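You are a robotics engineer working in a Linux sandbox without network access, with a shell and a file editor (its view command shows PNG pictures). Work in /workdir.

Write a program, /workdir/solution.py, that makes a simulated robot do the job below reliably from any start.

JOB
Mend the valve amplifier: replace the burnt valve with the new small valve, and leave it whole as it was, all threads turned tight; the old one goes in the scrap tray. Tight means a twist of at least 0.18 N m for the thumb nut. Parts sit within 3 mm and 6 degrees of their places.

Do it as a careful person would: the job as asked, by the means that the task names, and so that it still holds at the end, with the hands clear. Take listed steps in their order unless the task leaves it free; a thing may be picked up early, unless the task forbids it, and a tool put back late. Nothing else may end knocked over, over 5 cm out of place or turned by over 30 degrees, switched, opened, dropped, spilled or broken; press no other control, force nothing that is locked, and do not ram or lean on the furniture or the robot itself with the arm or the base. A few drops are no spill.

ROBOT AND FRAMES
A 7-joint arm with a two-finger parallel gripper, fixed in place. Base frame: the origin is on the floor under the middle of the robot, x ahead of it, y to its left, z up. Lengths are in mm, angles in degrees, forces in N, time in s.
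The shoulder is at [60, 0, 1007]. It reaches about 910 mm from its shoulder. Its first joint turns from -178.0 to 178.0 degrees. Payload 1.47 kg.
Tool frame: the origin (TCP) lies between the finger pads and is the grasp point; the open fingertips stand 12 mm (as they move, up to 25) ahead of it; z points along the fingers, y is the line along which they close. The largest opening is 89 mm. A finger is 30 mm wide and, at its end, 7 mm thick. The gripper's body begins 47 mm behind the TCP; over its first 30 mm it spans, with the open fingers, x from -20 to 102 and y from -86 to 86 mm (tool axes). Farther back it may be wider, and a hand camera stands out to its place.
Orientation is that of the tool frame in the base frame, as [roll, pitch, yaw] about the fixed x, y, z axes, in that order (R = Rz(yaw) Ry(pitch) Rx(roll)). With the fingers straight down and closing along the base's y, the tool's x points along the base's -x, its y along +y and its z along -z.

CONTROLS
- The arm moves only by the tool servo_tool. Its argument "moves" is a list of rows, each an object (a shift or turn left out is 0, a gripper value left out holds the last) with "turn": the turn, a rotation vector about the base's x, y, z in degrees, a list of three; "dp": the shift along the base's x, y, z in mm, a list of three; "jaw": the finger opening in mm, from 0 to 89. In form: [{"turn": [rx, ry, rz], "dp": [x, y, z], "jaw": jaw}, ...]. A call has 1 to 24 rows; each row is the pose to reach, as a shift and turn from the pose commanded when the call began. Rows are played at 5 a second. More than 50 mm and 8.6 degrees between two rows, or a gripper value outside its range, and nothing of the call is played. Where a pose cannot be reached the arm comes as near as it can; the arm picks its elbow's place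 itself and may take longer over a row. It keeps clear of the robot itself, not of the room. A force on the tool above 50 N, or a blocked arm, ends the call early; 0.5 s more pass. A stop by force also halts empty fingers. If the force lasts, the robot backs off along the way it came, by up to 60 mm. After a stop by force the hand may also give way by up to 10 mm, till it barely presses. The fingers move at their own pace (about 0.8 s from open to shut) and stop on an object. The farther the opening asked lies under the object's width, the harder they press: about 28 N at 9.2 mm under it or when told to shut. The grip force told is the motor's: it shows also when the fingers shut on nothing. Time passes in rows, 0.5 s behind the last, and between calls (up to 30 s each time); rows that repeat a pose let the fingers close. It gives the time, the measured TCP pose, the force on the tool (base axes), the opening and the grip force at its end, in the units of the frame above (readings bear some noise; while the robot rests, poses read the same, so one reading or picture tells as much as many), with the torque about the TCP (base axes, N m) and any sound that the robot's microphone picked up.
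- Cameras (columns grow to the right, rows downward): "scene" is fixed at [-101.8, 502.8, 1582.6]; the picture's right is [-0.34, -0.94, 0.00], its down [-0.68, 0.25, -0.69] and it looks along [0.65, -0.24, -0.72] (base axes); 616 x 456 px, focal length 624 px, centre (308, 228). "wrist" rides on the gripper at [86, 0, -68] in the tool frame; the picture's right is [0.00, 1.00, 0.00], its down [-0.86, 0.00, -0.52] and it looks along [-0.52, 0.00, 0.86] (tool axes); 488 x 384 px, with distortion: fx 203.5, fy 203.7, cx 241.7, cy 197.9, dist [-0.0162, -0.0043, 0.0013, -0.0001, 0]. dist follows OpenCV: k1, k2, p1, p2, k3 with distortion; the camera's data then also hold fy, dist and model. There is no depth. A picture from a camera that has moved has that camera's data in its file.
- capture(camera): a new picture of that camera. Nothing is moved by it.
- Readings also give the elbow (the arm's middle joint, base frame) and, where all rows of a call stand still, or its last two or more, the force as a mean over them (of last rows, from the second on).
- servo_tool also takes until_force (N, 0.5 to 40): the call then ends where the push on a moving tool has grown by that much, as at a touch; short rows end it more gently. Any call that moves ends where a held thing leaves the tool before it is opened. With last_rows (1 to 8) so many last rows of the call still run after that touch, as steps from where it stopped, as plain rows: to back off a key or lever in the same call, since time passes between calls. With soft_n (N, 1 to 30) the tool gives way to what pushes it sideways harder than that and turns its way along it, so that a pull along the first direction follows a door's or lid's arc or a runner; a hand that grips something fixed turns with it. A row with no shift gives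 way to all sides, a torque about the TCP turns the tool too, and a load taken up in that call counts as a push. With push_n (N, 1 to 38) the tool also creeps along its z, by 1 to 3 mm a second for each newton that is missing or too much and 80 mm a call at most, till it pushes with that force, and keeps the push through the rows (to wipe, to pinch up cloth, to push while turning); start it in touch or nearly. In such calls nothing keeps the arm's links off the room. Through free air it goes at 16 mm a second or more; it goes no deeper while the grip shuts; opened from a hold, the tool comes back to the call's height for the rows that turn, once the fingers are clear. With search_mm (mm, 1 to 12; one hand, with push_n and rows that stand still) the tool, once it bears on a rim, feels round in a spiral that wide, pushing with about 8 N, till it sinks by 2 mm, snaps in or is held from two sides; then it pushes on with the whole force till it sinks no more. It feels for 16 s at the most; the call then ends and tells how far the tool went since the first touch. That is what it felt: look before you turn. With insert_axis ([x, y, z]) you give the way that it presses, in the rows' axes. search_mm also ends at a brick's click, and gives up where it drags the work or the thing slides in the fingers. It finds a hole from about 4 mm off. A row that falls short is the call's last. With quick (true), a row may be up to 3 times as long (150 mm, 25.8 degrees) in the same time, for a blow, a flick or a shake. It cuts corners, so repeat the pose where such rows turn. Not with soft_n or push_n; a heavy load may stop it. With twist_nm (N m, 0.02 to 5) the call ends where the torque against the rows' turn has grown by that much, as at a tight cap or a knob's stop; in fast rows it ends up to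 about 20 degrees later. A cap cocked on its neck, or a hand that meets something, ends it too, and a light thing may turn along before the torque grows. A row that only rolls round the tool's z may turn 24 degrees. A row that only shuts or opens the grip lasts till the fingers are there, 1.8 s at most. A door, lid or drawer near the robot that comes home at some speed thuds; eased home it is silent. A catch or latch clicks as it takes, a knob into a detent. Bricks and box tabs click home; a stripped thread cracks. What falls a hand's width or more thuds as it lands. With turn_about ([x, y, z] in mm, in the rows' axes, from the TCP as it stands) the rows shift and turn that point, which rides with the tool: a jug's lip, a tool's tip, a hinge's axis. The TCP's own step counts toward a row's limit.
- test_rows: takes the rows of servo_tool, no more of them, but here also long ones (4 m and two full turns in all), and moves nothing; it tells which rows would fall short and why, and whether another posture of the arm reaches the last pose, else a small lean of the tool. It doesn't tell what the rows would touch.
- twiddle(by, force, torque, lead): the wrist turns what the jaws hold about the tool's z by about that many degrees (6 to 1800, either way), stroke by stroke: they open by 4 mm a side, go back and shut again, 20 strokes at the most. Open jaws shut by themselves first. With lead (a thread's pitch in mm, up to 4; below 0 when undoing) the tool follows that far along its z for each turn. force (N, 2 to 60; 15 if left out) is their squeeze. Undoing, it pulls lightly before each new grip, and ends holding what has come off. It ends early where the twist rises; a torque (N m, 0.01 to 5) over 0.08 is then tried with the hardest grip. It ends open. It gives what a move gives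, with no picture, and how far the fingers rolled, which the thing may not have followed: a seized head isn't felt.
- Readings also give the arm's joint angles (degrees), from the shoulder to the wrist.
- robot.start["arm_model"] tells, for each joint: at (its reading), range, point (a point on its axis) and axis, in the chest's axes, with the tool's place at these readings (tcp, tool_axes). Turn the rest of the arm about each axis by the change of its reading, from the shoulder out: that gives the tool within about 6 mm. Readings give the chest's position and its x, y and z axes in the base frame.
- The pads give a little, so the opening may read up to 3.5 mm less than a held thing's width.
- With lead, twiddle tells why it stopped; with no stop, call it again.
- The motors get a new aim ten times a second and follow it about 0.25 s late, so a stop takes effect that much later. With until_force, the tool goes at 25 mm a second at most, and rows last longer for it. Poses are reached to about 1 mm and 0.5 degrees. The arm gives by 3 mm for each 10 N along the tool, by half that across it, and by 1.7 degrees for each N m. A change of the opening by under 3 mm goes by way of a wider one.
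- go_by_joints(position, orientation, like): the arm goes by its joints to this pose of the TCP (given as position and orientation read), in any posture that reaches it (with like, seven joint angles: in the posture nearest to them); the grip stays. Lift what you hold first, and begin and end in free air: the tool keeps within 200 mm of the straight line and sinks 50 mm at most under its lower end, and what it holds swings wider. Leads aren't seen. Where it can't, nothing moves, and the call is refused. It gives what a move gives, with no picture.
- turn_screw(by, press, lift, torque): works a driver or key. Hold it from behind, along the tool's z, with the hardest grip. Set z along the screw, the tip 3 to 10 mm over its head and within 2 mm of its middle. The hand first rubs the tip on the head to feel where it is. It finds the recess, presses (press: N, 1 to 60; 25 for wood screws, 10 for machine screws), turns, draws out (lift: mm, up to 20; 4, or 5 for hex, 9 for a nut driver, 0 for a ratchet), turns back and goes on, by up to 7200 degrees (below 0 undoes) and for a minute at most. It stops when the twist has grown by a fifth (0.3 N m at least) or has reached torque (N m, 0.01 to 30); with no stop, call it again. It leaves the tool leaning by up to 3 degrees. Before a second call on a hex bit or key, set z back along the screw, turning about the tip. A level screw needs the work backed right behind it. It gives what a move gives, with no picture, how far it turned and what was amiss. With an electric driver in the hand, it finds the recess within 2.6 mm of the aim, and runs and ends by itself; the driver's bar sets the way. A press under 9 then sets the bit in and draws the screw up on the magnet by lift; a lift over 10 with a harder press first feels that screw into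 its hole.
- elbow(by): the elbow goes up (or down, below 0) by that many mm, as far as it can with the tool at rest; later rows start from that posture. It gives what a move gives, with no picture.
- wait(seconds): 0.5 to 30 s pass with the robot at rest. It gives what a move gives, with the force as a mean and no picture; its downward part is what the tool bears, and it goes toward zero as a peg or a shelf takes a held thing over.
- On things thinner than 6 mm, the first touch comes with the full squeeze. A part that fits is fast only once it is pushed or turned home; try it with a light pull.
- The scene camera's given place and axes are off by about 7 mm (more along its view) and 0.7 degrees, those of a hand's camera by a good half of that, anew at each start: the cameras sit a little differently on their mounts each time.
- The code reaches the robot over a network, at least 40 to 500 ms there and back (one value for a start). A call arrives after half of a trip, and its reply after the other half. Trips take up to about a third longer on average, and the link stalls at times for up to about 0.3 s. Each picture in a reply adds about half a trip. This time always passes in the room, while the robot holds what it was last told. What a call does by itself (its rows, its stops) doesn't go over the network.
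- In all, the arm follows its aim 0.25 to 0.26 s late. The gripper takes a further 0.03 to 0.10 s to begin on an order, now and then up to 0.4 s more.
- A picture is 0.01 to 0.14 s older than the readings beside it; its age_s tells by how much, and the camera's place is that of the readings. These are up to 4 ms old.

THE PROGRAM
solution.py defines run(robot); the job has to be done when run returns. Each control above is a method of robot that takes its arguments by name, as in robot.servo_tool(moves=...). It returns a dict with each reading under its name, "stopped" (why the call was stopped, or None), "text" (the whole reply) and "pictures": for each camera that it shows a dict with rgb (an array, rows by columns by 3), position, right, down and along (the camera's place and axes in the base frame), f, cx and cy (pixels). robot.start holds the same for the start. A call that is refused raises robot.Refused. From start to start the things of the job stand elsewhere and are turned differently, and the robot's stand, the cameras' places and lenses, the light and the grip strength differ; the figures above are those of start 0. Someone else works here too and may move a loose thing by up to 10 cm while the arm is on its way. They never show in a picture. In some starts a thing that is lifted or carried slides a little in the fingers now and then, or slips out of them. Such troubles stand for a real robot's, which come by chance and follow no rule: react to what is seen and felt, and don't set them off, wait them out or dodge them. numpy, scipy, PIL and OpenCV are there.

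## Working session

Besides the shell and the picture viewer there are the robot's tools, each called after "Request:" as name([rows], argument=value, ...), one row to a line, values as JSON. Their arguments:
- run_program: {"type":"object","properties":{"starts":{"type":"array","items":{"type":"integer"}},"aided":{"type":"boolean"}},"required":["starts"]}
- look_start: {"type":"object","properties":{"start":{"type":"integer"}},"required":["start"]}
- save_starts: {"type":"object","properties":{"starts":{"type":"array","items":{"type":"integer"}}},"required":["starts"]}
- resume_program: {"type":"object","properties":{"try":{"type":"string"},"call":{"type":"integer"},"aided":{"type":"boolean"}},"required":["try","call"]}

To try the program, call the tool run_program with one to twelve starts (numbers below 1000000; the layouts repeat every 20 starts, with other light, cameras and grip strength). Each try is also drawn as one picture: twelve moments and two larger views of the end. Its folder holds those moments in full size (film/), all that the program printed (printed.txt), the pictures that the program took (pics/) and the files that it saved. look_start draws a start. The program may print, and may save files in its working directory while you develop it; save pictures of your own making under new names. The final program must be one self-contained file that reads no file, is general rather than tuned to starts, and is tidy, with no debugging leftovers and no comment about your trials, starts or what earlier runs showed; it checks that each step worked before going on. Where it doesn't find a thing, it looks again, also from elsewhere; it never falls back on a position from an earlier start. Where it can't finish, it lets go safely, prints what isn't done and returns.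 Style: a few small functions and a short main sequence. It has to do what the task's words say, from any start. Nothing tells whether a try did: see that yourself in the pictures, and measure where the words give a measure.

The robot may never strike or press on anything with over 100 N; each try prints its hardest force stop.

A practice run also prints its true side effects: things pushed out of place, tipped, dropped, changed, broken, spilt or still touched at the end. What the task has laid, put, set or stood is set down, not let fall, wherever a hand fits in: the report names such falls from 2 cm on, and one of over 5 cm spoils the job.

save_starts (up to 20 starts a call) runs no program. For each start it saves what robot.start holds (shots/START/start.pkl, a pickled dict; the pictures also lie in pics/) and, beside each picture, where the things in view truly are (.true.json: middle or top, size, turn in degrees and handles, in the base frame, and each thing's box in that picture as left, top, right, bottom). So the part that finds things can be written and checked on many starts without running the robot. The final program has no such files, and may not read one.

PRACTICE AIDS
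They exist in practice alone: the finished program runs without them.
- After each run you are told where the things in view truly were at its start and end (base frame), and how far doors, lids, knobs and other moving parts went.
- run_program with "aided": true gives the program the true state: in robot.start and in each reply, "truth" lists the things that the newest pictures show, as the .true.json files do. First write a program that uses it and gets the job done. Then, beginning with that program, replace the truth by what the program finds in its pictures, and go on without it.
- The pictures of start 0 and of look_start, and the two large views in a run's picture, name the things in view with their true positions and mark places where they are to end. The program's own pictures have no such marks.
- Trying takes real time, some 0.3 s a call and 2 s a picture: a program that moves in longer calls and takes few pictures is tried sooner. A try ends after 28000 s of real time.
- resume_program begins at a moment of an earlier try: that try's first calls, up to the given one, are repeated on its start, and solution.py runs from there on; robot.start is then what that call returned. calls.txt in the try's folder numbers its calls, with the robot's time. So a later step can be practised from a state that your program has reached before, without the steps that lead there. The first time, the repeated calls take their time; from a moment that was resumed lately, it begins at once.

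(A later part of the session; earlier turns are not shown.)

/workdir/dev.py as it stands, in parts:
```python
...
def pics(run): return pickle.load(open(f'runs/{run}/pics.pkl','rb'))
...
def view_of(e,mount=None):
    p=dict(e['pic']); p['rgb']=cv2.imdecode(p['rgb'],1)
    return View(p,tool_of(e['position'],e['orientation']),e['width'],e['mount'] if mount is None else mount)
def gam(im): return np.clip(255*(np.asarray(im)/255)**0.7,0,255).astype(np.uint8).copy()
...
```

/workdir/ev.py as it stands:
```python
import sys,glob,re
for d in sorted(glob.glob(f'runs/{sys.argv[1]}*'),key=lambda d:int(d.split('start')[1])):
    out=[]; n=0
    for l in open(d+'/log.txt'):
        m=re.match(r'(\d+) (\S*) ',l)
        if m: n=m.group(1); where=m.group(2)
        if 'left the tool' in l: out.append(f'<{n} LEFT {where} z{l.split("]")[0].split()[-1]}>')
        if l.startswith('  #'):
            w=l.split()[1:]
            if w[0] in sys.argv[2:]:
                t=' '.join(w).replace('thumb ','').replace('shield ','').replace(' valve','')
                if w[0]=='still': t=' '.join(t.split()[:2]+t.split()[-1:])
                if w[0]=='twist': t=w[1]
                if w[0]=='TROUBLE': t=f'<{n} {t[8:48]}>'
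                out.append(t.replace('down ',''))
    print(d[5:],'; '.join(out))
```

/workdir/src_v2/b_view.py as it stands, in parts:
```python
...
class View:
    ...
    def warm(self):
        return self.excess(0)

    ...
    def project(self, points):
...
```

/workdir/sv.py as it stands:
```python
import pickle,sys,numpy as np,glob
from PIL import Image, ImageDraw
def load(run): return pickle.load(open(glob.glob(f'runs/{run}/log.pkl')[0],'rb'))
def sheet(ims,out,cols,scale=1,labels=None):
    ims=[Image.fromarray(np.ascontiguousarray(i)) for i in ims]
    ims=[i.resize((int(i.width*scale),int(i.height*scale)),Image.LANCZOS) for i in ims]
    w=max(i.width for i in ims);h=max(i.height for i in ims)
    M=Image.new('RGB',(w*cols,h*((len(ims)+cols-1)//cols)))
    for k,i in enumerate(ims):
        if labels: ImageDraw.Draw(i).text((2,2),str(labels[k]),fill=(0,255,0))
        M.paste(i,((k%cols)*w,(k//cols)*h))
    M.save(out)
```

Request:
run_program(starts=[44,46,49,52,53,41,45,48,51,58,42,50], aided=true)

```text
start 44: the program ran to its end; ended at 1131 s after 584 calls; force stops 0; side effects: none; picture: runs/036_start44/film.png
truly, at the start (base frame, mm): valve amplifier middle [380.0, 437.0, 819.0], turned -44.0 degrees; valve cage middle [360.0, 417.0, 838.0], turned -44.0 degrees; tall valve middle [360.0, 417.0, 838.0], turned -44.0 degrees; tall valve middle [389.0, 389.0, 838.0], turned -44.0 degrees; small valve middle [280.0, 611.0, 760.0], turned 112.0 degrees; shield can middle [332.0, 445.0, 833.0], turned -44.0 degrees; thumb nut middle [306.0, 470.0, 884.0], turned -44.0 degrees; thumb nut middle [414.0, 364.0, 884.0], turned -44.0 degrees; scrap top [565.0, 276.0, 754.0], turned -65.0 degrees; valve holder middle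 [219.0, 582.0, 762.0], turned -69.0 degrees
truly, at the end (base frame, mm): valve amplifier middle [379.0, 436.0, 819.0], turned -44.0 degrees; valve cage middle [360.0, 417.0, 838.0], turned -44.0 degrees; shield can middle [331.0, 444.0, 833.0], turned -50.0 degrees; thumb nut middle [305.0, 469.0, 884.0], turned 152.0 degrees; thumb nut middle [414.0, 363.0, 884.0], turned 147.0 degrees; burnt valve middle [565.0, 276.0, 781.0], turned -152.0 degrees; scrap top [565.0, 276.0, 754.0], turned -65.0 degrees; scrap tray middle [565.0, 276.0, 764.0], turned -65.0 degrees; amplifier leaflet middle [502.0, 614.0, 883.0], turned -44.0 degrees; valve holder middle [219.0, 582.0, 762.0], turned -69.0 degrees; ink pad middle [802.0, 343.0, 758.0], turned -45.0 degrees
truly, parts that move: disc writer lid turns from 0 (shut) to 100 (open) degrees: -0 at the start, -0 to -0 on the way, -0 at the end; white disc case lid turns from 0 (shut) to 170 (open) degrees: -0 at the start, -0 to -0 on the way, -0 at the end; black disc case lid turns from 0 (shut) to 170 (open) degrees: -0 at the start, -0 to -0 on the way, -0 at the end
0 troubles; Done.

start 46: the program ran to its end; ended at 711 s after 360 calls; force stops 0; side effects: va burnt is still touched; picture: runs/036_start46/film.png
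truly, at the start (base frame, mm): valve amplifier middle [357.0, -460.0, 819.0], turned -136.0 degrees; valve cage middle [338.0, -440.0, 838.0], turned -136.0 degrees; tall valve middle [309.0, -468.0, 838.0], turned -136.0 degrees; small valve middle [592.0, -405.0, 760.0], turned -138.0 degrees; shield can middle [366.0, -412.0, 833.0], turned -136.0 degrees; thumb nut middle [392.0, -387.0, 884.0], turned -136.0 degrees; thumb nut middle [283.0, -493.0, 884.0], turned -136.0 degrees; scrap top [223.0, -711.0, 754.0], turned -164.0 degrees
truly, at the end (base frame, mm): valve amplifier middle [357.0, -459.0, 819.0], turned -135.0 degrees; valve cage middle [566.0, -160.0, 788.0], turned 22.0 degrees; tall valve middle [337.0, -439.0, 838.0], turned -135.0 degrees; tall valve middle [308.0, -467.0, 838.0], turned -135.0 degrees; small valve middle [621.0, -246.0, 777.0], turned 20.0 degrees; shield can middle [81.0, -611.0, 782.0], turned -88.0 degrees; thumb nut middle [438.0, -258.0, 758.0], turned -21.0 degrees; thumb nut middle [182.0, -566.0, 758.0], turned -45.0 degrees; burnt valve middle [232.0, -479.0, 1079.0], turned -91.0 degrees; scrap top [223.0, -711.0, 754.0], turned -164.0 degrees; scrap tray middle [223.0, -711.0, 764.0], turned -164.0 degrees; amplifier leaflet middle [568.0, -595.0, 883.0], turned -138.0 degrees
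truly, parts that move: disc write button slides from 0 (shut) to 2 (open) mm: -0 at the start, -0 to -0 on the way, -0 at the end; disc writer lid turns from 0 (shut) to 100 (open) degrees: -0 at the start, -0 to -0 on the way, -0 at the end
20 troubles; Not done: scrap the burnt valve, fit the new valve, fit the shield can, fit the cage, screw on the thumb nut, screw on the thumb nut.

start 49: the program ran to its end; ended at 2434 s after 1019 calls; force stops 0; side effects: none; picture: runs/036_start49/film.png
truly, at the start (base frame, mm): valve amplifier middle [438.0, 403.0, 819.0], turned -55.0 degrees; valve cage middle [415.0, 387.0, 838.0], turned -55.0 degrees; tall valve middle [415.0, 387.0, 838.0], turned -55.0 degrees; small valve middle [372.0, 530.0, 761.0], turned -57.0 degrees; shield can middle [393.0, 420.0, 833.0], turned -55.0 degrees; thumb nut middle [372.0, 449.0, 884.0], turned -55.0 degrees; thumb nut middle [458.0, 324.0, 884.0], turned -55.0 degrees; scrap top [604.0, 253.0, 754.0], turned -23.0 degrees
truly, at the end (base frame, mm): valve amplifier middle [439.0, 403.0, 819.0], turned -53.0 degrees; valve cage middle [222.0, 435.0, 788.0], turned -51.0 degrees; tall valve middle [416.0, 386.0, 838.0], turned -53.0 degrees; tall valve middle [440.0, 354.0, 838.0], turned -53.0 degrees; small valve middle [392.0, 418.0, 832.0], turned -136.0 degrees; shield can middle [392.0, 418.0, 833.0], turned -56.0 degrees; thumb nut middle [567.0, 127.0, 758.0], turned 25.0 degrees; burnt valve middle [602.0, 252.0, 781.0], turned -158.0 degrees; scrap top [604.0, 253.0, 754.0], turned -23.0 degrees; scrap tray middle [604.0, 253.0, 764.0], turned -23.0 degrees; valve holder middle [291.0, 515.0, 762.0], turned -58.0 degrees; amplifier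 leaflet middle [542.0, 621.0, 883.0], turned -47.0 degrees
truly, parts that move: disc write button slides from 0 (shut) to 2 (open) mm: -0 at the start, -0 to -0 on the way, -0 at the end; black disc case lid turns from 0 (shut) to 170 (open) degrees: -0 at the start, -0 to -0 on the way, -0 at the end
10 troubles; Not done: fit the cage, screw on the thumb nut, screw on the thumb nut.

start 52: the program ran to its end; ended at 1047 s after 539 calls; force stops 0; side effects: none; picture: runs/036_start52/film.png
truly, at the start (base frame, mm): valve amplifier middle [499.0, 490.0, 819.0], turned -12.0 degrees; valve cage middle [493.0, 462.0, 838.0], turned -12.0 degrees; tall valve middle [493.0, 462.0, 838.0], turned -12.0 degrees; tall valve middle [532.0, 454.0, 838.0], turned -12.0 degrees; small valve middle [411.0, 726.0, 777.0], turned 61.0 degrees; shield can middle [454.0, 471.0, 833.0], turned -12.0 degrees; thumb nut middle [419.0, 479.0, 884.0], turned -12.0 degrees; thumb nut middle [567.0, 446.0, 884.0], turned -12.0 degrees; scrap top [666.0, 319.0, 754.0], turned -40.0 degrees
truly, at the end (base frame, mm): valve amplifier middle [499.0, 489.0, 819.0], turned -13.0 degrees; valve cage middle [493.0, 462.0, 838.0], turned -13.0 degrees; tall valve middle [492.0, 462.0, 838.0], turned -13.0 degrees; tall valve middle [532.0, 453.0, 838.0], turned -13.0 degrees; shield can middle [453.0, 470.0, 833.0], turned -24.0 degrees; thumb nut middle [418.0, 478.0, 884.0], turned -161.0 degrees; thumb nut middle [567.0, 445.0, 884.0], turned -177.0 degrees; burnt valve middle [665.0, 319.0, 781.0], turned 27.0 degrees; scrap top [666.0, 319.0, 754.0], turned -40.0 degrees; scrap tray middle [666.0, 319.0, 764.0], turned -40.0 degrees; amplifier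 leaflet middle [639.0, 696.0, 883.0], turned -45.0 degrees; valve holder middle [317.0, 611.0, 762.0], turned -73.0 degrees; ink pad middle [908.0, 449.0, 758.0], turned -45.0 degrees
truly, parts that move: disc writer lid turns from 0 (shut) to 100 (open) degrees: -0 at the start, -0 to -0 on the way, -0 at the end
0 troubles; Done.

start 53: the program ran to its end; ended at 272 s after 162 calls; force stops 0; side effects: none; picture: runs/036_start53/film.png
truly, at the start (base frame, mm): valve amplifier middle [535.0, 457.0, 819.0], turned -79.0 degrees; valve cage middle [508.0, 451.0, 838.0], turned -79.0 degrees; tall valve middle [508.0, 451.0, 838.0], turned -79.0 degrees; tall valve middle [516.0, 412.0, 838.0], turned -79.0 degrees; small valve middle [367.0, 699.0, 777.0], turned -123.0 degrees; shield can middle [500.0, 491.0, 833.0], turned -79.0 degrees; thumb nut middle [493.0, 526.0, 884.0], turned -79.0 degrees; thumb nut middle [523.0, 377.0, 884.0], turned -79.0 degrees; scrap top [692.0, 268.0, 754.0], turned -72.0 degrees
truly, at the end (base frame, mm): valve amplifier middle [535.0, 457.0, 819.0], turned -79.0 degrees; valve cage middle [508.0, 451.0, 838.0], turned -79.0 degrees; tall valve middle [508.0, 451.0, 838.0], turned -79.0 degrees; tall valve middle [516.0, 412.0, 838.0], turned -79.0 degrees; small valve middle [367.0, 699.0, 777.0], turned -123.0 degrees; shield can middle [500.0, 491.0, 833.0], turned -79.0 degrees; thumb nut middle [493.0, 526.0, 884.0], turned -79.0 degrees; thumb nut middle [523.0, 377.0, 884.0], turned -79.0 degrees; scrap top [692.0, 268.0, 754.0], turned -72.0 degrees
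10 troubles; Not done: make ready the new valve, take off the thumb nut, take off the thumb nut, take off the cage, take off the shield can, scrap the burnt valve, fit the new valve, fit the shield can, fi

start 41: the program ran to its end; ended at 1285 s after 597 calls; force stops 0; side effects: none; picture: runs/036_start41/film.png
truly, at the start (base frame, mm): valve amplifier middle [418.0, 350.0, 819.0], turned -52.0 degrees; valve cage middle [396.0, 333.0, 838.0], turned -52.0 degrees; tall valve middle [396.0, 333.0, 838.0], turned -52.0 degrees; tall valve middle [420.0, 301.0, 838.0], turned -52.0 degrees; small valve middle [519.0, 475.0, 777.0], turned 48.0 degrees; shield can middle [371.0, 364.0, 833.0], turned -52.0 degrees; thumb nut middle [349.0, 392.0, 884.0], turned -52.0 degrees; thumb nut middle [443.0, 273.0, 884.0], turned -52.0 degrees; scrap top [572.0, 187.0, 754.0], turned -84.0 degrees
truly, at the end (base frame, mm): valve amplifier middle [417.0, 349.0, 819.0], turned -52.0 degrees; valve cage middle [394.0, 331.0, 838.0], turned -52.0 degrees; thumb nut middle [348.0, 391.0, 884.0], turned 152.0 degrees; thumb nut middle [442.0, 272.0, 884.0], turned 138.0 degrees; burnt valve middle [572.0, 188.0, 781.0], turned -151.0 degrees; scrap top [572.0, 187.0, 754.0], turned -84.0 degrees; scrap tray middle [572.0, 187.0, 764.0], turned -84.0 degrees; valve holder middle [454.0, 521.0, 762.0], turned -24.0 degrees; amplifier leaflet middle [603.0, 590.0, 883.0], turned -45.0 degrees
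truly, parts that move: disc write button slides from 0 (shut) to 2 (open) mm: -0 at the start, -0 to -0 on the way, -0 at the end
1 troubles; Done.

start 45: the program ran to its end; ended at 1026 s after 518 calls; force stops 0; side effects: none; picture: runs/036_start45/film.png
truly, at the start (base frame, mm): valve amplifier middle [410.0, 373.0, 819.0], turned -37.0 degrees; valve cage middle [393.0, 350.0, 838.0], turned -37.0 degrees; small valve middle [253.0, 666.0, 777.0], turned 122.0 degrees; shield can middle [361.0, 375.0, 833.0], turned -37.0 degrees; thumb nut middle [332.0, 397.0, 884.0], turned -37.0 degrees; thumb nut middle [453.0, 304.0, 884.0], turned -37.0 degrees; scrap top [545.0, 203.0, 754.0], turned -67.0 degrees; valve holder middle [277.0, 558.0, 762.0], turned -71.0 degrees
truly, at the end (base frame, mm): valve amplifier middle [409.0, 372.0, 819.0], turned -38.0 degrees; valve cage middle [391.0, 350.0, 838.0], turned -38.0 degrees; shield can middle [360.0, 374.0, 833.0], turned -32.0 degrees; thumb nut middle [332.0, 396.0, 884.0], turned 149.0 degrees; thumb nut middle [452.0, 304.0, 884.0], turned 163.0 degrees; burnt valve middle [545.0, 204.0, 781.0], turned 23.0 degrees; scrap top [545.0, 203.0, 754.0], turned -67.0 degrees; scrap tray middle [545.0, 203.0, 764.0], turned -67.0 degrees; amplifier leaflet middle [532.0, 590.0, 883.0], turned -45.0 degrees; valve holder middle [277.0, 558.0, 762.0], turned -71.0 degrees; ink pad middle [802.0, 343.0, 758.0], turned -45.0 degrees
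truly, parts that move: disc writer lid turns from 0 (shut) to 100 (open) degrees: -0 at the start, -0 to -0 on the way, -0 at the end; disc write button slides from 0 (shut) to 2 (open) mm: -0 at the start, -0 to -0 on the way, -0 at the end
0 troubles; Done.

start 48: the program ran to its end; ended at 1225 s after 551 calls; force stops 0; side effects: none; picture: runs/036_start48/film.png
truly, at the start (base frame, mm): valve amplifier middle [230.0, 351.0, 819.0], turned -39.0 degrees; valve cage middle [212.0, 329.0, 838.0], turned -39.0 degrees; small valve middle [214.0, 630.0, 777.0], turned -54.0 degrees; thumb nut middle [153.0, 377.0, 884.0], turned -39.0 degrees; thumb nut middle [271.0, 282.0, 884.0], turned -39.0 degrees; scrap top [509.0, 266.0, 754.0], turned -74.0 degrees
truly, at the end (base frame, mm): valve amplifier middle [229.0, 349.0, 819.0], turned -39.0 degrees; valve cage middle [213.0, 327.0, 838.0], turned -39.0 degrees; thumb nut middle [152.0, 375.0, 884.0], turned 163.0 degrees; thumb nut middle [271.0, 280.0, 884.0], turned 153.0 degrees; burnt valve middle [507.0, 264.0, 781.0], turned -150.0 degrees; scrap top [509.0, 266.0, 754.0], turned -74.0 degrees; scrap tray middle [509.0, 266.0, 764.0], turned -74.0 degrees; valve holder middle [119.0, 483.0, 762.0], turned -41.0 degrees; amplifier leaflet middle [472.0, 576.0, 883.0], turned -46.0 degrees
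truly, parts that move: disc write button slides from 0 (shut) to 2 (open) mm: -0 at the start, -0 to -0 on the way, -0 at the end; disc writer lid turns from 0 (shut) to 100 (open) degrees: -0 at the start, -0 to -0 on the way, -0 at the end; left charger spring contact slides from 0 (shut) to 4 (open) mm: -0 at the start, -0 to -0 on the way, -0 at the end
0 troubles; Done.

start 51: the program ran to its end; ended at 1010 s after 500 calls; force stops 0; side effects: none; picture: runs/036_start51/film.png
truly, at the start (base frame, mm): valve amplifier middle [207.0, 452.0, 819.0], turned -47.0 degrees; valve cage middle [187.0, 433.0, 838.0], turned -47.0 degrees; tall valve middle [187.0, 433.0, 838.0], turned -47.0 degrees; tall valve middle [215.0, 404.0, 838.0], turned -47.0 degrees; small valve middle [346.0, 581.0, 777.0], turned -86.0 degrees; shield can middle [160.0, 462.0, 833.0], turned -47.0 degrees; thumb nut middle [135.0, 488.0, 884.0], turned -47.0 degrees; thumb nut middle [239.0, 378.0, 884.0], turned -47.0 degrees; scrap top [625.0, 262.0, 754.0], turned -44.0 degrees; amplifier leaflet middle [533.0, 590.0, 883.0], turned -45.0 degrees; scrap tray middle [625.0, 262.0, 764.0], turned -44.0 degrees
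truly, at the end (base frame, mm): valve amplifier middle [207.0, 452.0, 819.0], turned -47.0 degrees; valve cage middle [187.0, 433.0, 838.0], turned -46.0 degrees; tall valve middle [187.0, 433.0, 838.0], turned -47.0 degrees; tall valve middle [214.0, 404.0, 838.0], turned -47.0 degrees; shield can middle [159.0, 462.0, 833.0], turned -52.0 degrees; thumb nut middle [135.0, 488.0, 884.0], turned 148.0 degrees; thumb nut middle [239.0, 378.0, 884.0], turned 143.0 degrees; burnt valve middle [623.0, 262.0, 781.0], turned 151.0 degrees; scrap top [625.0, 262.0, 754.0], turned -44.0 degrees; valve holder middle [281.0, 556.0, 762.0], turned -36.0 degrees; amplifier leaflet middle [533.0, 590.0, 883.0], turned -45.0 degrees
truly, parts that move: disc write button slides from 0 (shut) to 2 (open) mm: -0 at the start, -0 to -0 on the way, -0 at the end; disc writer lid turns from 0 (shut) to 100 (open) degrees: -0 at the start, -0 to -0 on the way, -0 at the end; white disc case lid turns from 0 (shut) to 170 (open) degrees: -0 at the start, -0 to -0 on the way, -0 at the end
0 troubles; Done.

start 58: the program ran to its end; ended at 1003 s after 531 calls; force stops 0; side effects: none; picture: runs/036_start58/film.png
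truly, at the start (base frame, mm): valve amplifier middle [598.0, -24.0, 819.0], turned -85.0 degrees; valve cage middle [570.0, -27.0, 838.0], turned -85.0 degrees; tall valve middle [570.0, -27.0, 838.0], turned -85.0 degrees; small valve middle [713.0, 58.0, 777.0], turned -89.0 degrees; shield can middle [567.0, 13.0, 833.0], turned -85.0 degrees; thumb nut middle [563.0, 49.0, 884.0], turned -85.0 degrees; thumb nut middle [577.0, -102.0, 884.0], turned -85.0 degrees; scrap top [584.0, -235.0, 754.0], turned -95.0 degrees
truly, at the end (base frame, mm): valve amplifier middle [597.0, -24.0, 819.0], turned -84.0 degrees; valve cage middle [570.0, -27.0, 838.0], turned -84.0 degrees; shield can middle [565.0, 13.0, 833.0], turned -81.0 degrees; thumb nut middle [562.0, 49.0, 884.0], turned 111.0 degrees; thumb nut middle [577.0, -102.0, 884.0], turned 109.0 degrees; burnt valve middle [582.0, -236.0, 781.0], turned -24.0 degrees; scrap top [584.0, -235.0, 754.0], turned -95.0 degrees; scrap tray middle [584.0, -235.0, 764.0], turned -95.0 degrees; amplifier leaflet middle [844.0, 40.0, 883.0], turned -90.0 degrees; ink pad middle [860.0, -325.0, 758.0], turned -90.0 degrees
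truly, parts that move: black disc case lid turns from 0 (shut) to 170 (open) degrees: -0 at the start, -0 to -0 on the way, -0 at the end
0 troubles; Done.

start 42: the program ran to its end; ended at 1114 s after 517 calls; force stops 0; side effects: none; picture: runs/036_start42/film.png
truly, at the start (base frame, mm): valve amplifier middle [488.0, 361.0, 819.0], turned -60.0 degrees; valve cage middle [464.0, 347.0, 838.0], turned -60.0 degrees; tall valve middle [464.0, 347.0, 838.0], turned -60.0 degrees; tall valve middle [484.0, 313.0, 838.0], turned -60.0 degrees; small valve middle [285.0, 540.0, 777.0], turned 94.0 degrees; shield can middle [444.0, 382.0, 833.0], turned -60.0 degrees; thumb nut middle [426.0, 413.0, 884.0], turned -60.0 degrees; thumb nut middle [502.0, 282.0, 884.0], turned -60.0 degrees; scrap top [627.0, 165.0, 754.0], turned -65.0 degrees; scrap tray middle [627.0, 165.0, 764.0], turned -65.0 degrees
truly, at the end (base frame, mm): valve amplifier middle [487.0, 361.0, 819.0], turned -60.0 degrees; valve cage middle [462.0, 345.0, 838.0], turned -60.0 degrees; shield can middle [443.0, 382.0, 833.0], turned -92.0 degrees; thumb nut middle [425.0, 413.0, 884.0], turned 131.0 degrees; thumb nut middle [501.0, 281.0, 884.0], turned 133.0 degrees; burnt valve middle [626.0, 165.0, 781.0], turned -164.0 degrees; scrap top [627.0, 165.0, 754.0], turned -65.0 degrees; scrap tray middle [627.0, 165.0, 764.0], turned -65.0 degrees; amplifier leaflet middle [643.0, 532.0, 883.0], turned -49.0 degrees; valve holder middle [314.0, 461.0, 762.0], turned -30.0 degrees
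0 troubles; Done.

start 50: the program ran to its end; ended at 1035 s after 527 calls; force stops 0; side effects: none; picture: runs/036_start50/film.png
truly, at the start (base frame, mm): valve amplifier middle [622.0, 11.0, 819.0], turned -95.0 degrees; valve cage middle [594.0, 13.0, 838.0], turned -95.0 degrees; tall valve middle [594.0, 13.0, 838.0], turned -95.0 degrees; small valve middle [735.0, -67.0, 777.0], turned -83.0 degrees; shield can middle [597.0, 53.0, 833.0], turned -95.0 degrees; thumb nut middle [600.0, 89.0, 884.0], turned -95.0 degrees; thumb nut middle [587.0, -62.0, 884.0], turned -95.0 degrees; scrap top [733.0, -233.0, 754.0], turned -113.0 degrees
truly, at the end (base frame, mm): valve amplifier middle [621.0, 11.0, 819.0], turned -95.0 degrees; valve cage middle [595.0, 13.0, 838.0], turned -95.0 degrees; thumb nut middle [600.0, 89.0, 884.0], turned 104.0 degrees; thumb nut middle [587.0, -62.0, 884.0], turned 89.0 degrees; burnt valve middle [732.0, -234.0, 781.0], turned 161.0 degrees; scrap top [733.0, -233.0, 754.0], turned -113.0 degrees; scrap tray middle [733.0, -233.0, 764.0], turned -113.0 degrees; valve holder middle [760.0, 163.0, 762.0], turned -74.0 degrees; amplifier leaflet middle [935.0, -54.0, 883.0], turned -93.0 degrees
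truly, parts that move: black disc case lid turns from 0 (shut) to 170 (open) degrees: -0 at the start, -0 to -0 on the way, -0 at the end; white disc case lid turns from 0 (shut) to 170 (open) degrees: -0 at the start, -0 to -0 on the way, -0 at the end
0 troubles; Done.
```

```bash
cd /workdir && for s in 46 49 53 41; do python3 ev.py 036_start$s inspect closer cage grasp park TROUBLE | cut -c1-2600; echo; done
```

```text
036_start46 inspect [599.9 -414.3 750.0] [591.2 -405.5 760.5] [-0.68 0.73 0.00] 0.54; closer [590.9 -404.8 760.5] [0.68 -0.73 0.00] 0.54 4; grasp new [586.5 -400.0 781.2] -9.77 -0.87 41.0 False; park [621.7 -244.6 760.5] [-340.0 -110.0] [-1.00 0.00 0.00]; inspect [621.7 -244.6 750.0] [623.5 -251.1 760.5] [-0.12 0.99 0.00] 0.52; closer [623.5 -251.4 760.5] [-0.14 0.99 0.00] 0.50 3; grasp new [620.7 -233.0 778.6] -57.4 -0.57 41.0 False; park [621.7 -244.6 777.0] [-340.0 -110.0] [-0.00 0.00 1.00]; inspect [621.7 -244.6 750.0] [620.7 -245.6 777.0] [0.00 0.00 1.00] 0.56; closer [620.7 -245.6 777.0] [0.00 0.00 1.00] 0.58 4; grasp nut [391.3 -387.0 903.0] -119.0 -1.00 45.4 True; park [437.8 -258.1 758.0] [-200.0 -230.0] [0.00 0.00 1.00]; grasp nut [282.4 -492.8 903.0] -119.0 -1.00 45.4 True; park [182.2 -568.4 758.0] [200.0 -190.0] [0.00 0.00 1.00]; grasp cage [336.6 -438.9 862.0] -77.5 -1.00 70.0 True; park [565.5 -159.6 788.0] [-360.0 -210.0] [0.00 0.00 1.00]; grasp can [364.6 -410.9 854.0] -81.8 -1.00 48.0 True; park [83.1 -610.5 782.5] [300.0 -230.0] [0.00 0.00 1.00]; grasp burnt [364.7 -411.0 851.0] -81.9 -1.00 41.0 True; <303 the arm fell short: out of reach>; park [168.3 -497.6 777.0] [160.0 -250.0] [0.00 0.00 1.00]; <306 the arm fell short: out of reach>; park [168.3 -497.6 777.0] [160.0 -250.0] [0.00 0.00 1.00]; <309 the arm fell short: out of reach>;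 park [168.3 -497.6 777.0] [160.0 -250.0] [0.00 0.00 1.00]; <312 the arm fell short: out of reach>; park [168.3 -497.6 777.0] [160.0 -250.0] [0.00 0.00 1.00]; <315 the arm fell short: out of reach>; park [168.3 -497.6 777.0] [160.0 -250.0] [0.00 0.00 1.00]; <318 the arm fell short: out of reach>; park [168.3 -497.6 777.0] [160.0 -250.0] [0.00 0.00 1.00]; <321 the arm fell short: out of reach>; park [168.3 -497.6 777.0] [160.0 -250.0] [0.00 0.00 1.00]; <324 the arm fell short: out of reach>; park [168.3 -497.6 777.0] [160.0 -250.0] [0.00 0.00 1.00]; <327 the arm fell short: out of reach>; park [168.3 -497.6 777.0] [160.0 -250.0] [0.00 0.00 1.00]; <330 the arm fell short: out of reach>; park [168.3 -497.6 777.0] [160.0 -250.0] [0.00 0.00 1.00]; <333 the arm fell short: out of reach>; park [168.3 -497.6 777.0] [160.0 -250.0] [0.00 0.00 1.00]; <336 the arm fell short: out of reach>; park [168.3 -497.6 777.0] [160.0 -250.0] [0.00 0.00 1.00]; <339 the arm fell short: out of reach>; park [168.3 -497.6 777.0] [160.0 -250.0] [0.00 0.00 1.00]; <342 the arm fell short: out of reach>; park [168.3 -497.6 777.0] [160.0 -250.0] [0.00 0.00 1.00]; <345 the arm fell short: out of reach>; park [168.3 -497.6 777.0] [160.0 -25

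036_start49 inspect [496.9 376.1 856.0] [505.9 397.4 866.5] [-0.63 0.78 0.00] 0.30; inspect [505.9 397.4 856.0] [527.4 397.1 866.5] [0.66 -0.75 0.00] 0.26; inspect [384.4 535.0 750.0] [369.9 528.0 760.5] [0.84 0.54 0.00] 0.56; inspect [369.9 528.0 750.0] [371.1 529.5 760.5] [0.81 0.59 0.00] 0.62; closer [371.1 529.5 760.5] [0.81 0.59 0.00] 0.60 4; grasp new [365.5 525.4 780.0] -23.8 -1.00 29.0 False; park [199.6 617.7 760.5] [-320.0 -130.0] [-1.00 0.00 0.00]; inspect [199.6 617.7 750.0] [196.9 617.4 760.5] [-0.94 -0.34 0.00] 0.53; closer [197.1 617.4 760.5] [-0.95 -0.33 0.00] 0.55 3; grasp new [179.2 611.3 778.6] -61.0 -0.57 41.0 False; park [171.4 616.2 777.0] [-340.0 -150.0] [-0.00 0.00 1.00]; inspect [171.4 616.2 750.0] [171.1 616.7 777.0] [0.00 0.00 1.00] 0.59; closer [170.6 616.5 777.0] [0.00 0.00 1.00] 0.64 4; grasp nut [369.6 448.4 903.0] -119.0 -1.00 45.4 True; park [73.2 597.0 758.0] [-400.0 -230.0] [0.00 0.00 1.00]; grasp nut [461.8 328.0 903.0] -119.0 -1.00 45.4 True; park [564.5 126.5 758.0] [280.0 -250.0] [0.00 0.00 1.00]; grasp cage [415.8 387.4 862.0] 82.3 -1.00 70.0 True; park [223.1 434.8 788.0] [-180.0 -250.0] [0.00 0.00 1.00]; grasp can [390.8 417.8 854.0] 78.3 -1.00 48.0 True; park [242.7 605.7 782.5] [-280.0 -110.0] [0.00 0.00 1.00]; grasp burnt [390.7 418.2 851.0] 78.1 -1.00 41.0 True; inspect [170.6 616.5 750.0] [170.6 617.2 777.0] [0.00 0.00 1.00] 0.58; closer [171.1 616.0 777.0] [0.00 0.00 1.00] 0.62 4; grasp new [171.1 616.0 796.0] -49.8 -1.00 41.0 True; inspect [242.7 605.7 750.0] [245.7 606.9 782.5] [0.00 0.00 1.00] 0.43; closer [245.7 606.4 782.5] [0.00 0.00 1.00] 0.47 4; grasp can [245.7 606.4 804.0] 2.03 -1.00 48.0 True; cage [223.1 434.8 788.0] [224.5 436.8 788.6] 132.7 [0.00 -0.03 1.00] 0.47; cage [283.4 501.6 0.00] [228.0 434.6 788.3] -47.0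 [-0.02 0.00 1.00] 0.49; cage [149.8 622.2 0.00] [238.5 443.0 779.6] 132.8 [-0.02 -0.02 1.00] 0.57; cage [236.5 442.9 857.5] [229.5 437.6 784.0] -47.1 [-0.03 0.07 1.00] 0.39; cage [417.0 380.9 0.00] [300.3 456.8 775.0] 20.0 [0.00 -1.00 0.00] 0.00; cage [550.6 260.3 0.00] [582.4 154.1 839.9] 148.1 [1.00 0.01 0.04] 0.00; <454 the cage is not to be found>; cage [223.1 434.8 788.0] [224.3 437.2 788.5] 132.7 [0.01 -0.04 1.00] 0.45; cage [283.4 501.6 0.00] [228.7 434.2 788.6] -47.3 [-0.01 0.01 1.00] 0.49; cage [149.8 622.2 0.00] [238.7 444.2 780.4] 132.5 [-0.03 -0.05 1.00] 0.52; cage [233.9 443.2 858.3] [230.8 438.4 785.8] -47.7 [0.00 0.10 0.99] 0.31; cage [417.0 380.9 0.00] [607.7 423.6 775.0] -160.7 [-0.08 1.00 0.01] 0.59; cage [581.8 497.2 776.0] [401.8 487.2 788.0] 180.0 [0.00 0.00 1.00]

036_start53 <14 it found no way there; nothing moved>; <29 it found no way there; nothing moved>; <44 it found no way there; nothing moved>; <59 it found no way there; nothing moved>; <74 it found no way there; nothing moved>; <89 it found no way there; nothing moved>; <104 it found no way there; nothing moved>; <121 it found no way there; nothing moved>; <136 it found no way there; nothing moved>; <151 it found no way there; nothing moved>

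036_start41 inspect [522.9 473.1 750.0] [518.2 474.8 777.0] [0.00 0.00 1.00] 0.61; closer [518.7 474.8 777.0] [0.00 0.00 1.00] 0.64 4; grasp nut [349.0 391.3 903.0] -119.0 -1.00 45.4 True; park [270.1 484.2 758.0] [-200.0 -190.0] [0.00 0.00 1.00]; grasp nut [442.9 271.6 903.0] -119.0 -1.00 45.4 True; park [269.5 597.3 758.0] [-280.0 -110.0] [0.00 0.00 1.00]; grasp cage [395.8 331.2 862.0] 83.5 -1.00 70.0 True; park [156.2 625.0 788.0] [-380.0 -170.0] [0.00 0.00 1.00]; grasp can [370.9 362.8 854.0] 78.5 -1.00 48.0 True; park [340.4 555.2 782.5] [-200.0 -90.0] [0.00 0.00 1.00]; grasp burnt [370.9 362.3 851.0] 78.8 -1.00 41.0 True; inspect [518.7 474.8 750.0] [518.2 474.6 777.0] [0.00 0.00 1.00] 0.60; closer [518.7 474.8 777.0] [0.00 0.00 1.00] 0.63 4; grasp new [518.7 474.8 796.0] 59.0 -1.00 29.0 True; inspect [340.4 555.2 750.0] [340.7 555.2 782.5] [0.00 0.00 1.00] 0.48; closer [340.9 555.7 782.5] [0.00 0.00 1.00] 0.44 4; grasp can [340.9 555.7 804.0] -3.18 -1.00 48.0 True; cage [156.2 625.0 788.0] [154.9 627.3 787.9] -98.4 [-0.00 0.01 1.00] 0.65; cage [177.5 618.0 0.00] [155.4 627.3 788.1] -98.8 [-0.00 0.02 1.00] 0.60; cage [305.4 491.4 0.00] [156.7 625.2 787.5] -98.7 [0.01 0.01 1.00] 0.75; cage [156.4 626.4 865.5] [156.7 625.4 787.3] -98.9 [0.01 0.01 1.00] 0.68; cage [433.3 364.8 0.00] [294.5 477.1 839.9] -124.6 [0.97 -0.01 0.26] 0.00; cage [561.3 238.2 0.00] [738.8 107.2 775.0] 180.0 [0.00 -1.00 0.00] 0.00; <377 the cage is not to be found>; cage [156.2 625.0 788.0] [154.3 626.9 787.7] -98.3 [0.01 0.00 1.00] 0.61; cage [177.5 618.0 0.00] [155.9 626.0 787.7] -98.6 [-0.00 -0.00 1.00] 0.72; grasp cage [155.9 625.9 811.7] 0.13 -1.00 70.0 True; inspect [270.1 484.2 750.0] [269.6 482.2 758.0] [0.00 0.00 1.00] 0.61; closer [269.6 482.2 758.0] [0.00 0.00 1.00] 0.53 4; grasp nut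 [269.6 482.2 777.0] -6.51 -1.00 45.4 True; inspect [269.5 597.3 750.0] [269.0 596.1 758.0] [0.00 0.00 1.00] 0.60; closer [269.3 596.1 758.0] [0.00 0.00 1.00] 0.55 4; grasp nut [269.3 596.1 777.0] 4.35 -1.00 45.4 True
```

```bash
cd /workdir && grep -n "grasp burnt" -A8 runs/036_start46/log.txt | cut -c1-420; grep -n "^2[5-9][0-9] " runs/036_start46/log.txt | grep -v PIC | sed 's/F\[[^]]*\] T[^ ]* //' | cut -c1-130 | awk 'NR%3==0'; echo; sed -n 1,24p runs/036_start53/log.txt | cut -c1-200; tail -3 runs/036_start53/calls.txt | cut -c1-300
```

```text
350:  # grasp burnt valve [364.7 -411.0 851.0] -81.9 -1.00 41.0 True
351-296 scrap>take>close_on>travel>glide t596 [366.3 -410.0 973.3] F[0.50 -0.20 0.20] T-0.01 w41.1 J[-163 -42 89 103 43 80 52] 
352-297 scrap>take>close_on>glide t602 [363.3 -411.4 850.5] F[-0.40 0.30 0.30] T-0.03 w41.1 J[-168 -48 102 112 53 66 46] 
353-298 scrap>take>close_on>settle t603 [365.1 -411.6 850.9] F[-0.60 -0.20 0.30] T-0.01 w41.1 J[-168 -48 101 112 53 66 46] 
354-299 scrap>take>close_on>settle t604 [364.9 -411.6 851.0] F[0.20 -0.70 0.10] T-0.01 w41.1 J[-168 -48 101 112 53 66 46] 
355-300 scrap>take>close_on>grip>set_jaw>rest t605 [364.2 -411.8 851.1] F[-0.74 -0.37 0.57] T-0.03 w20.9 J[-168 -48 101 113 53 66 46] 
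356-301 scrap>set_down>lower>carry>lift t607 [365.8 -410.5 869.6] F[-0.20 -0.30 0.20] T-0.01 w20.9 J[-166 -47 99 112 51 68 47] heard: pop
357-302 scrap>set_down>lower>carry>glide t611 [364.8 -411.3 936.3] F[0.00 0.20 0.10] T-0.01 w20.9 J[-164 -44 92 107 46 75 50] 
358-303 scrap>set_down>lower>carry t612 [342.3 -457.5 935.0] F[0.00 0.10 -0.10] T-0.01 w20.9 J[-175 -54 91 100 54 83 41] out of reach, approached as far as the arm can: row 4 (row 4: joint 1 at its end (1 is at the shoulder); short by 15.0 mm and 0.0 degrees)
294:252 take_off>park>set_down>let_go>release>set_jaw>rest t500 [182.0 -567.2 778.5] w44.9 J[-78 34 1 101 0 43 0] 
297:255 take_off>plan_grasp>check_amp>look_from>travel>glide t506 [272.9 -375.7 975.2] w88.6 J[-68 -20 6 142 12 39 -25] 
303:259 take_off>take>close_on>settle t516 [336.9 -438.5 862.5] w70.0 J[-76 17 19 114 -7 49 82] 
309:263 take_off>park>set_down>lower>carry>glide t524 [337.0 -439.4 970.7] w50.0 J[-75 9 18 105 -3 65 79] 
314:267 take_off>park>set_down>lower>glide t534 [564.8 -161.5 838.0] w50.0 J[-57 27 44 112 -25 50 -23] 
320:271 take_off>park>set_down>let_go>rest t540 [565.5 -160.4 813.1] w50.0 J[-56 30 42 112 -26 47 -22] 
323:274 take_off>park>set_down>let_go>glide t544 [564.8 -160.0 854.1] w70.4 J[-58 25 44 111 -22 52 -24] 
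329:278 take_off>take>close_on>travel>glide t553 [366.8 -411.0 973.9] w48.3 J[-102 13 54 105 -11 67 90] 
333:281 take_off>park>set_down>lower>carry>lift t563 [364.5 -410.3 873.0] w28.4 J[-98 20 48 115 -19 52 95] heard: pop
336:284 take_off>park>set_down>lower>glide t574 [82.3 -609.6 827.7] w28.4 J[-119 43 41 89 -32 59 18] 
340:287 take_off>park>set_down>let_go>rest t581 [82.5 -611.3 805.3] w28.4 J[-118 45 39 89 -33 56 19] 
343:290 take_off>park>set_down>let_go>glide t585 [82.9 -609.2 845.2] w48.3 J[-119 41 41 89 -29 60 17] 
347:294 scrap>upright_grasp>plan_grasp>check_amp>look_from>travel>glide t592 [270.8 -376.5 974.6] w88.4 J[-117 -31 49 140 43 49 -4
353:298 scrap>take>close_on>settle t603 [365.1 -411.6 850.9] w41.1 J[-168 -48 101 112 53 66 46] 

1 make_ready>survey>find_amp>overview>swing t4 [471.1 248.4 1139.6] F[0.70 0.00 0.30] T0.01 w88.9 J[30 -14 0 110 0 64 0] 
2 make_ready>survey>find_amp>overview>look PIC 0 amplifier[535 457 819 -79 0] cage[508 451 838 -79 0] valve[508 451 838 -79 0] valve[516 412 838 -79 0] valve[367 699 777 -123 0] can[500 491 833 -79 0]
  # find_amp 31.2 0.97
3 make_ready>survey>find_amp>overview>swing t7 [407.6 332.1 1139.6] F[0.30 0.00 -0.30] T-0.01 w88.9 J[42 -14 1 110 0 64 0] 
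4 make_ready>survey>find_amp>overview>look PIC 1 amplifier[535 457 819 -79 0] cage[508 451 838 -79 0] valve[508 451 838 -79 0] valve[516 412 838 -79 0] valve[367 699 777 -123 0] can[500 491 833 -79 0]
  # find_amp 43.7 0.19
5 make_ready>survey>find_amp>overview>swing t10 [291.8 420.6 1139.8] F[-0.30 0.10 0.90] T-0.01 w88.9 J[58 -14 2 110 0 64 0] 
6 make_ready>survey>find_amp>overview>look PIC 2 amplifier[535 457 819 -79 0] cage[508 451 838 -79 0] valve[508 451 838 -79 0] valve[516 412 838 -79 0] valve[367 699 777 -123 0] can[500 491 833 -79 0]
  # find_amp 61.2 0.94
7 make_ready>survey>find_amp>overview>swing t13 [407.4 331.6 1139.6] F[0.80 -0.20 0.60] T-0.03 w88.9 J[42 -14 0 110 0 64 0] 
8 make_ready>survey>find_amp>overview>look PIC 3 amplifier[535 457 819 -79 0] cage[508 451 838 -79 0] valve[508 451 838 -79 0] valve[516 412 838 -79 0] valve[367 699 777 -123 0] can[500 491 833 -79 0]
  # find_amp 43.5 0.18
9 make_ready>survey>find_amp>overview>swing t17 [540.1 9.90 1140.2] F[-0.30 -0.10 0.40] T-0.02 w88.9 J[1 -14 0 110 0 64 0] 
10 make_ready>survey>find_amp>overview>look PIC 4 amplifier[535 457 819 -79 0] cage[508 451 838 -79 0] valve[508 451 838 -79 0] valve[516 412 838 -79 0] valve[367 699 777 -123 0] can[500 491 833 -79 0
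  # find_amp 1.18 0.02
11 make_ready>survey>find_amp>overview>swing t22 [49.9 480.7 1140.3] F[0.10 0.30 0.40] T0.03 w88.9 J[88 -14 2 110 0 64 0] 
12 make_ready>survey>find_amp>overview>look PIC 5 amplifier[535 457 819 -79 0] cage[508 451 838 -79 0] valve[508 451 838 -79 0] valve[516 412 838 -79 0] valve[367 699 777 -123 0] can[500 491 833 -79 0
  # find_amp 91.2 0.00
13 make_ready>survey>find_amp>overview>swing t26 [480.3 -231.9 1140.0] F[-0.40 0.40 0.20] T0.01 w88.9 J[-28 -14 0 110 0 64 0] 
14 make_ready>survey>find_amp>overview>look PIC 6 amplifier[535 457 819 -79 0] cage[508 451 838 -79 0] valve[508 451 838 -79 0] valve[516 412 838 -79 0] valve[367 699 777 -123 0] can[500 491 833 -79 0
  # find_amp -28.8 0.00
  # TROUBLE it found no way there; nothing moved
  PRINT Trouble: it found no way there; nothing moved.
15 free_hand>glide t29 [480.7 -231.0 1140.2] F[-0.06 -0.31 -0.33] T0.04 w88.9 J[-28 -14 0 110 0 64 0] 
150 268.7 s go_by_joints
151 268.9 s capture
152 271.5 s servo_tool
```

```bash
cd /workdir && cat > w4.py <<'E'
from dev import *
ims=[]
P=pics('036_start53'); ims+=[gam(view_of(P[k]).rgb) for k in (0,1)]
cv2.imwrite('view/w4a.png',np.hstack(ims)[...,::-1])
rows=[]
for run,pos in (('036_start49',(222,435,827)),('036_start41',(155,627,827))):
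    P=pics(run); ks=[k for k,e in enumerate(P) if 'inspect_cage' in e['where']][:4]
    a=[];b=[]
    for k in ks:
        v=view_of(P[k]); uv=tuple(map(float,v.project(np.array(pos,float))))
        a.append(cv2.resize(gam(cv2.getRectSubPix(v.rgb,(80,80),uv)),None,fx=3,fy=3,interpolation=cv2.INTER_CUBIC))
        w=cv2.getRectSubPix(v.warm.astype(np.float32),(80,80),uv); b.append(cv2.resize(np.dstack([np.clip(w*2+40,0,255).astype(np.uint8)]*3),None,fx=3,fy=3))
    rows+=[np.hstack(a),np.hstack(b)]
cv2.imwrite('view/w4b.png',np.vstack(rows)[...,::-1])
E
python3 w4.py
```

```text
(no output)
```

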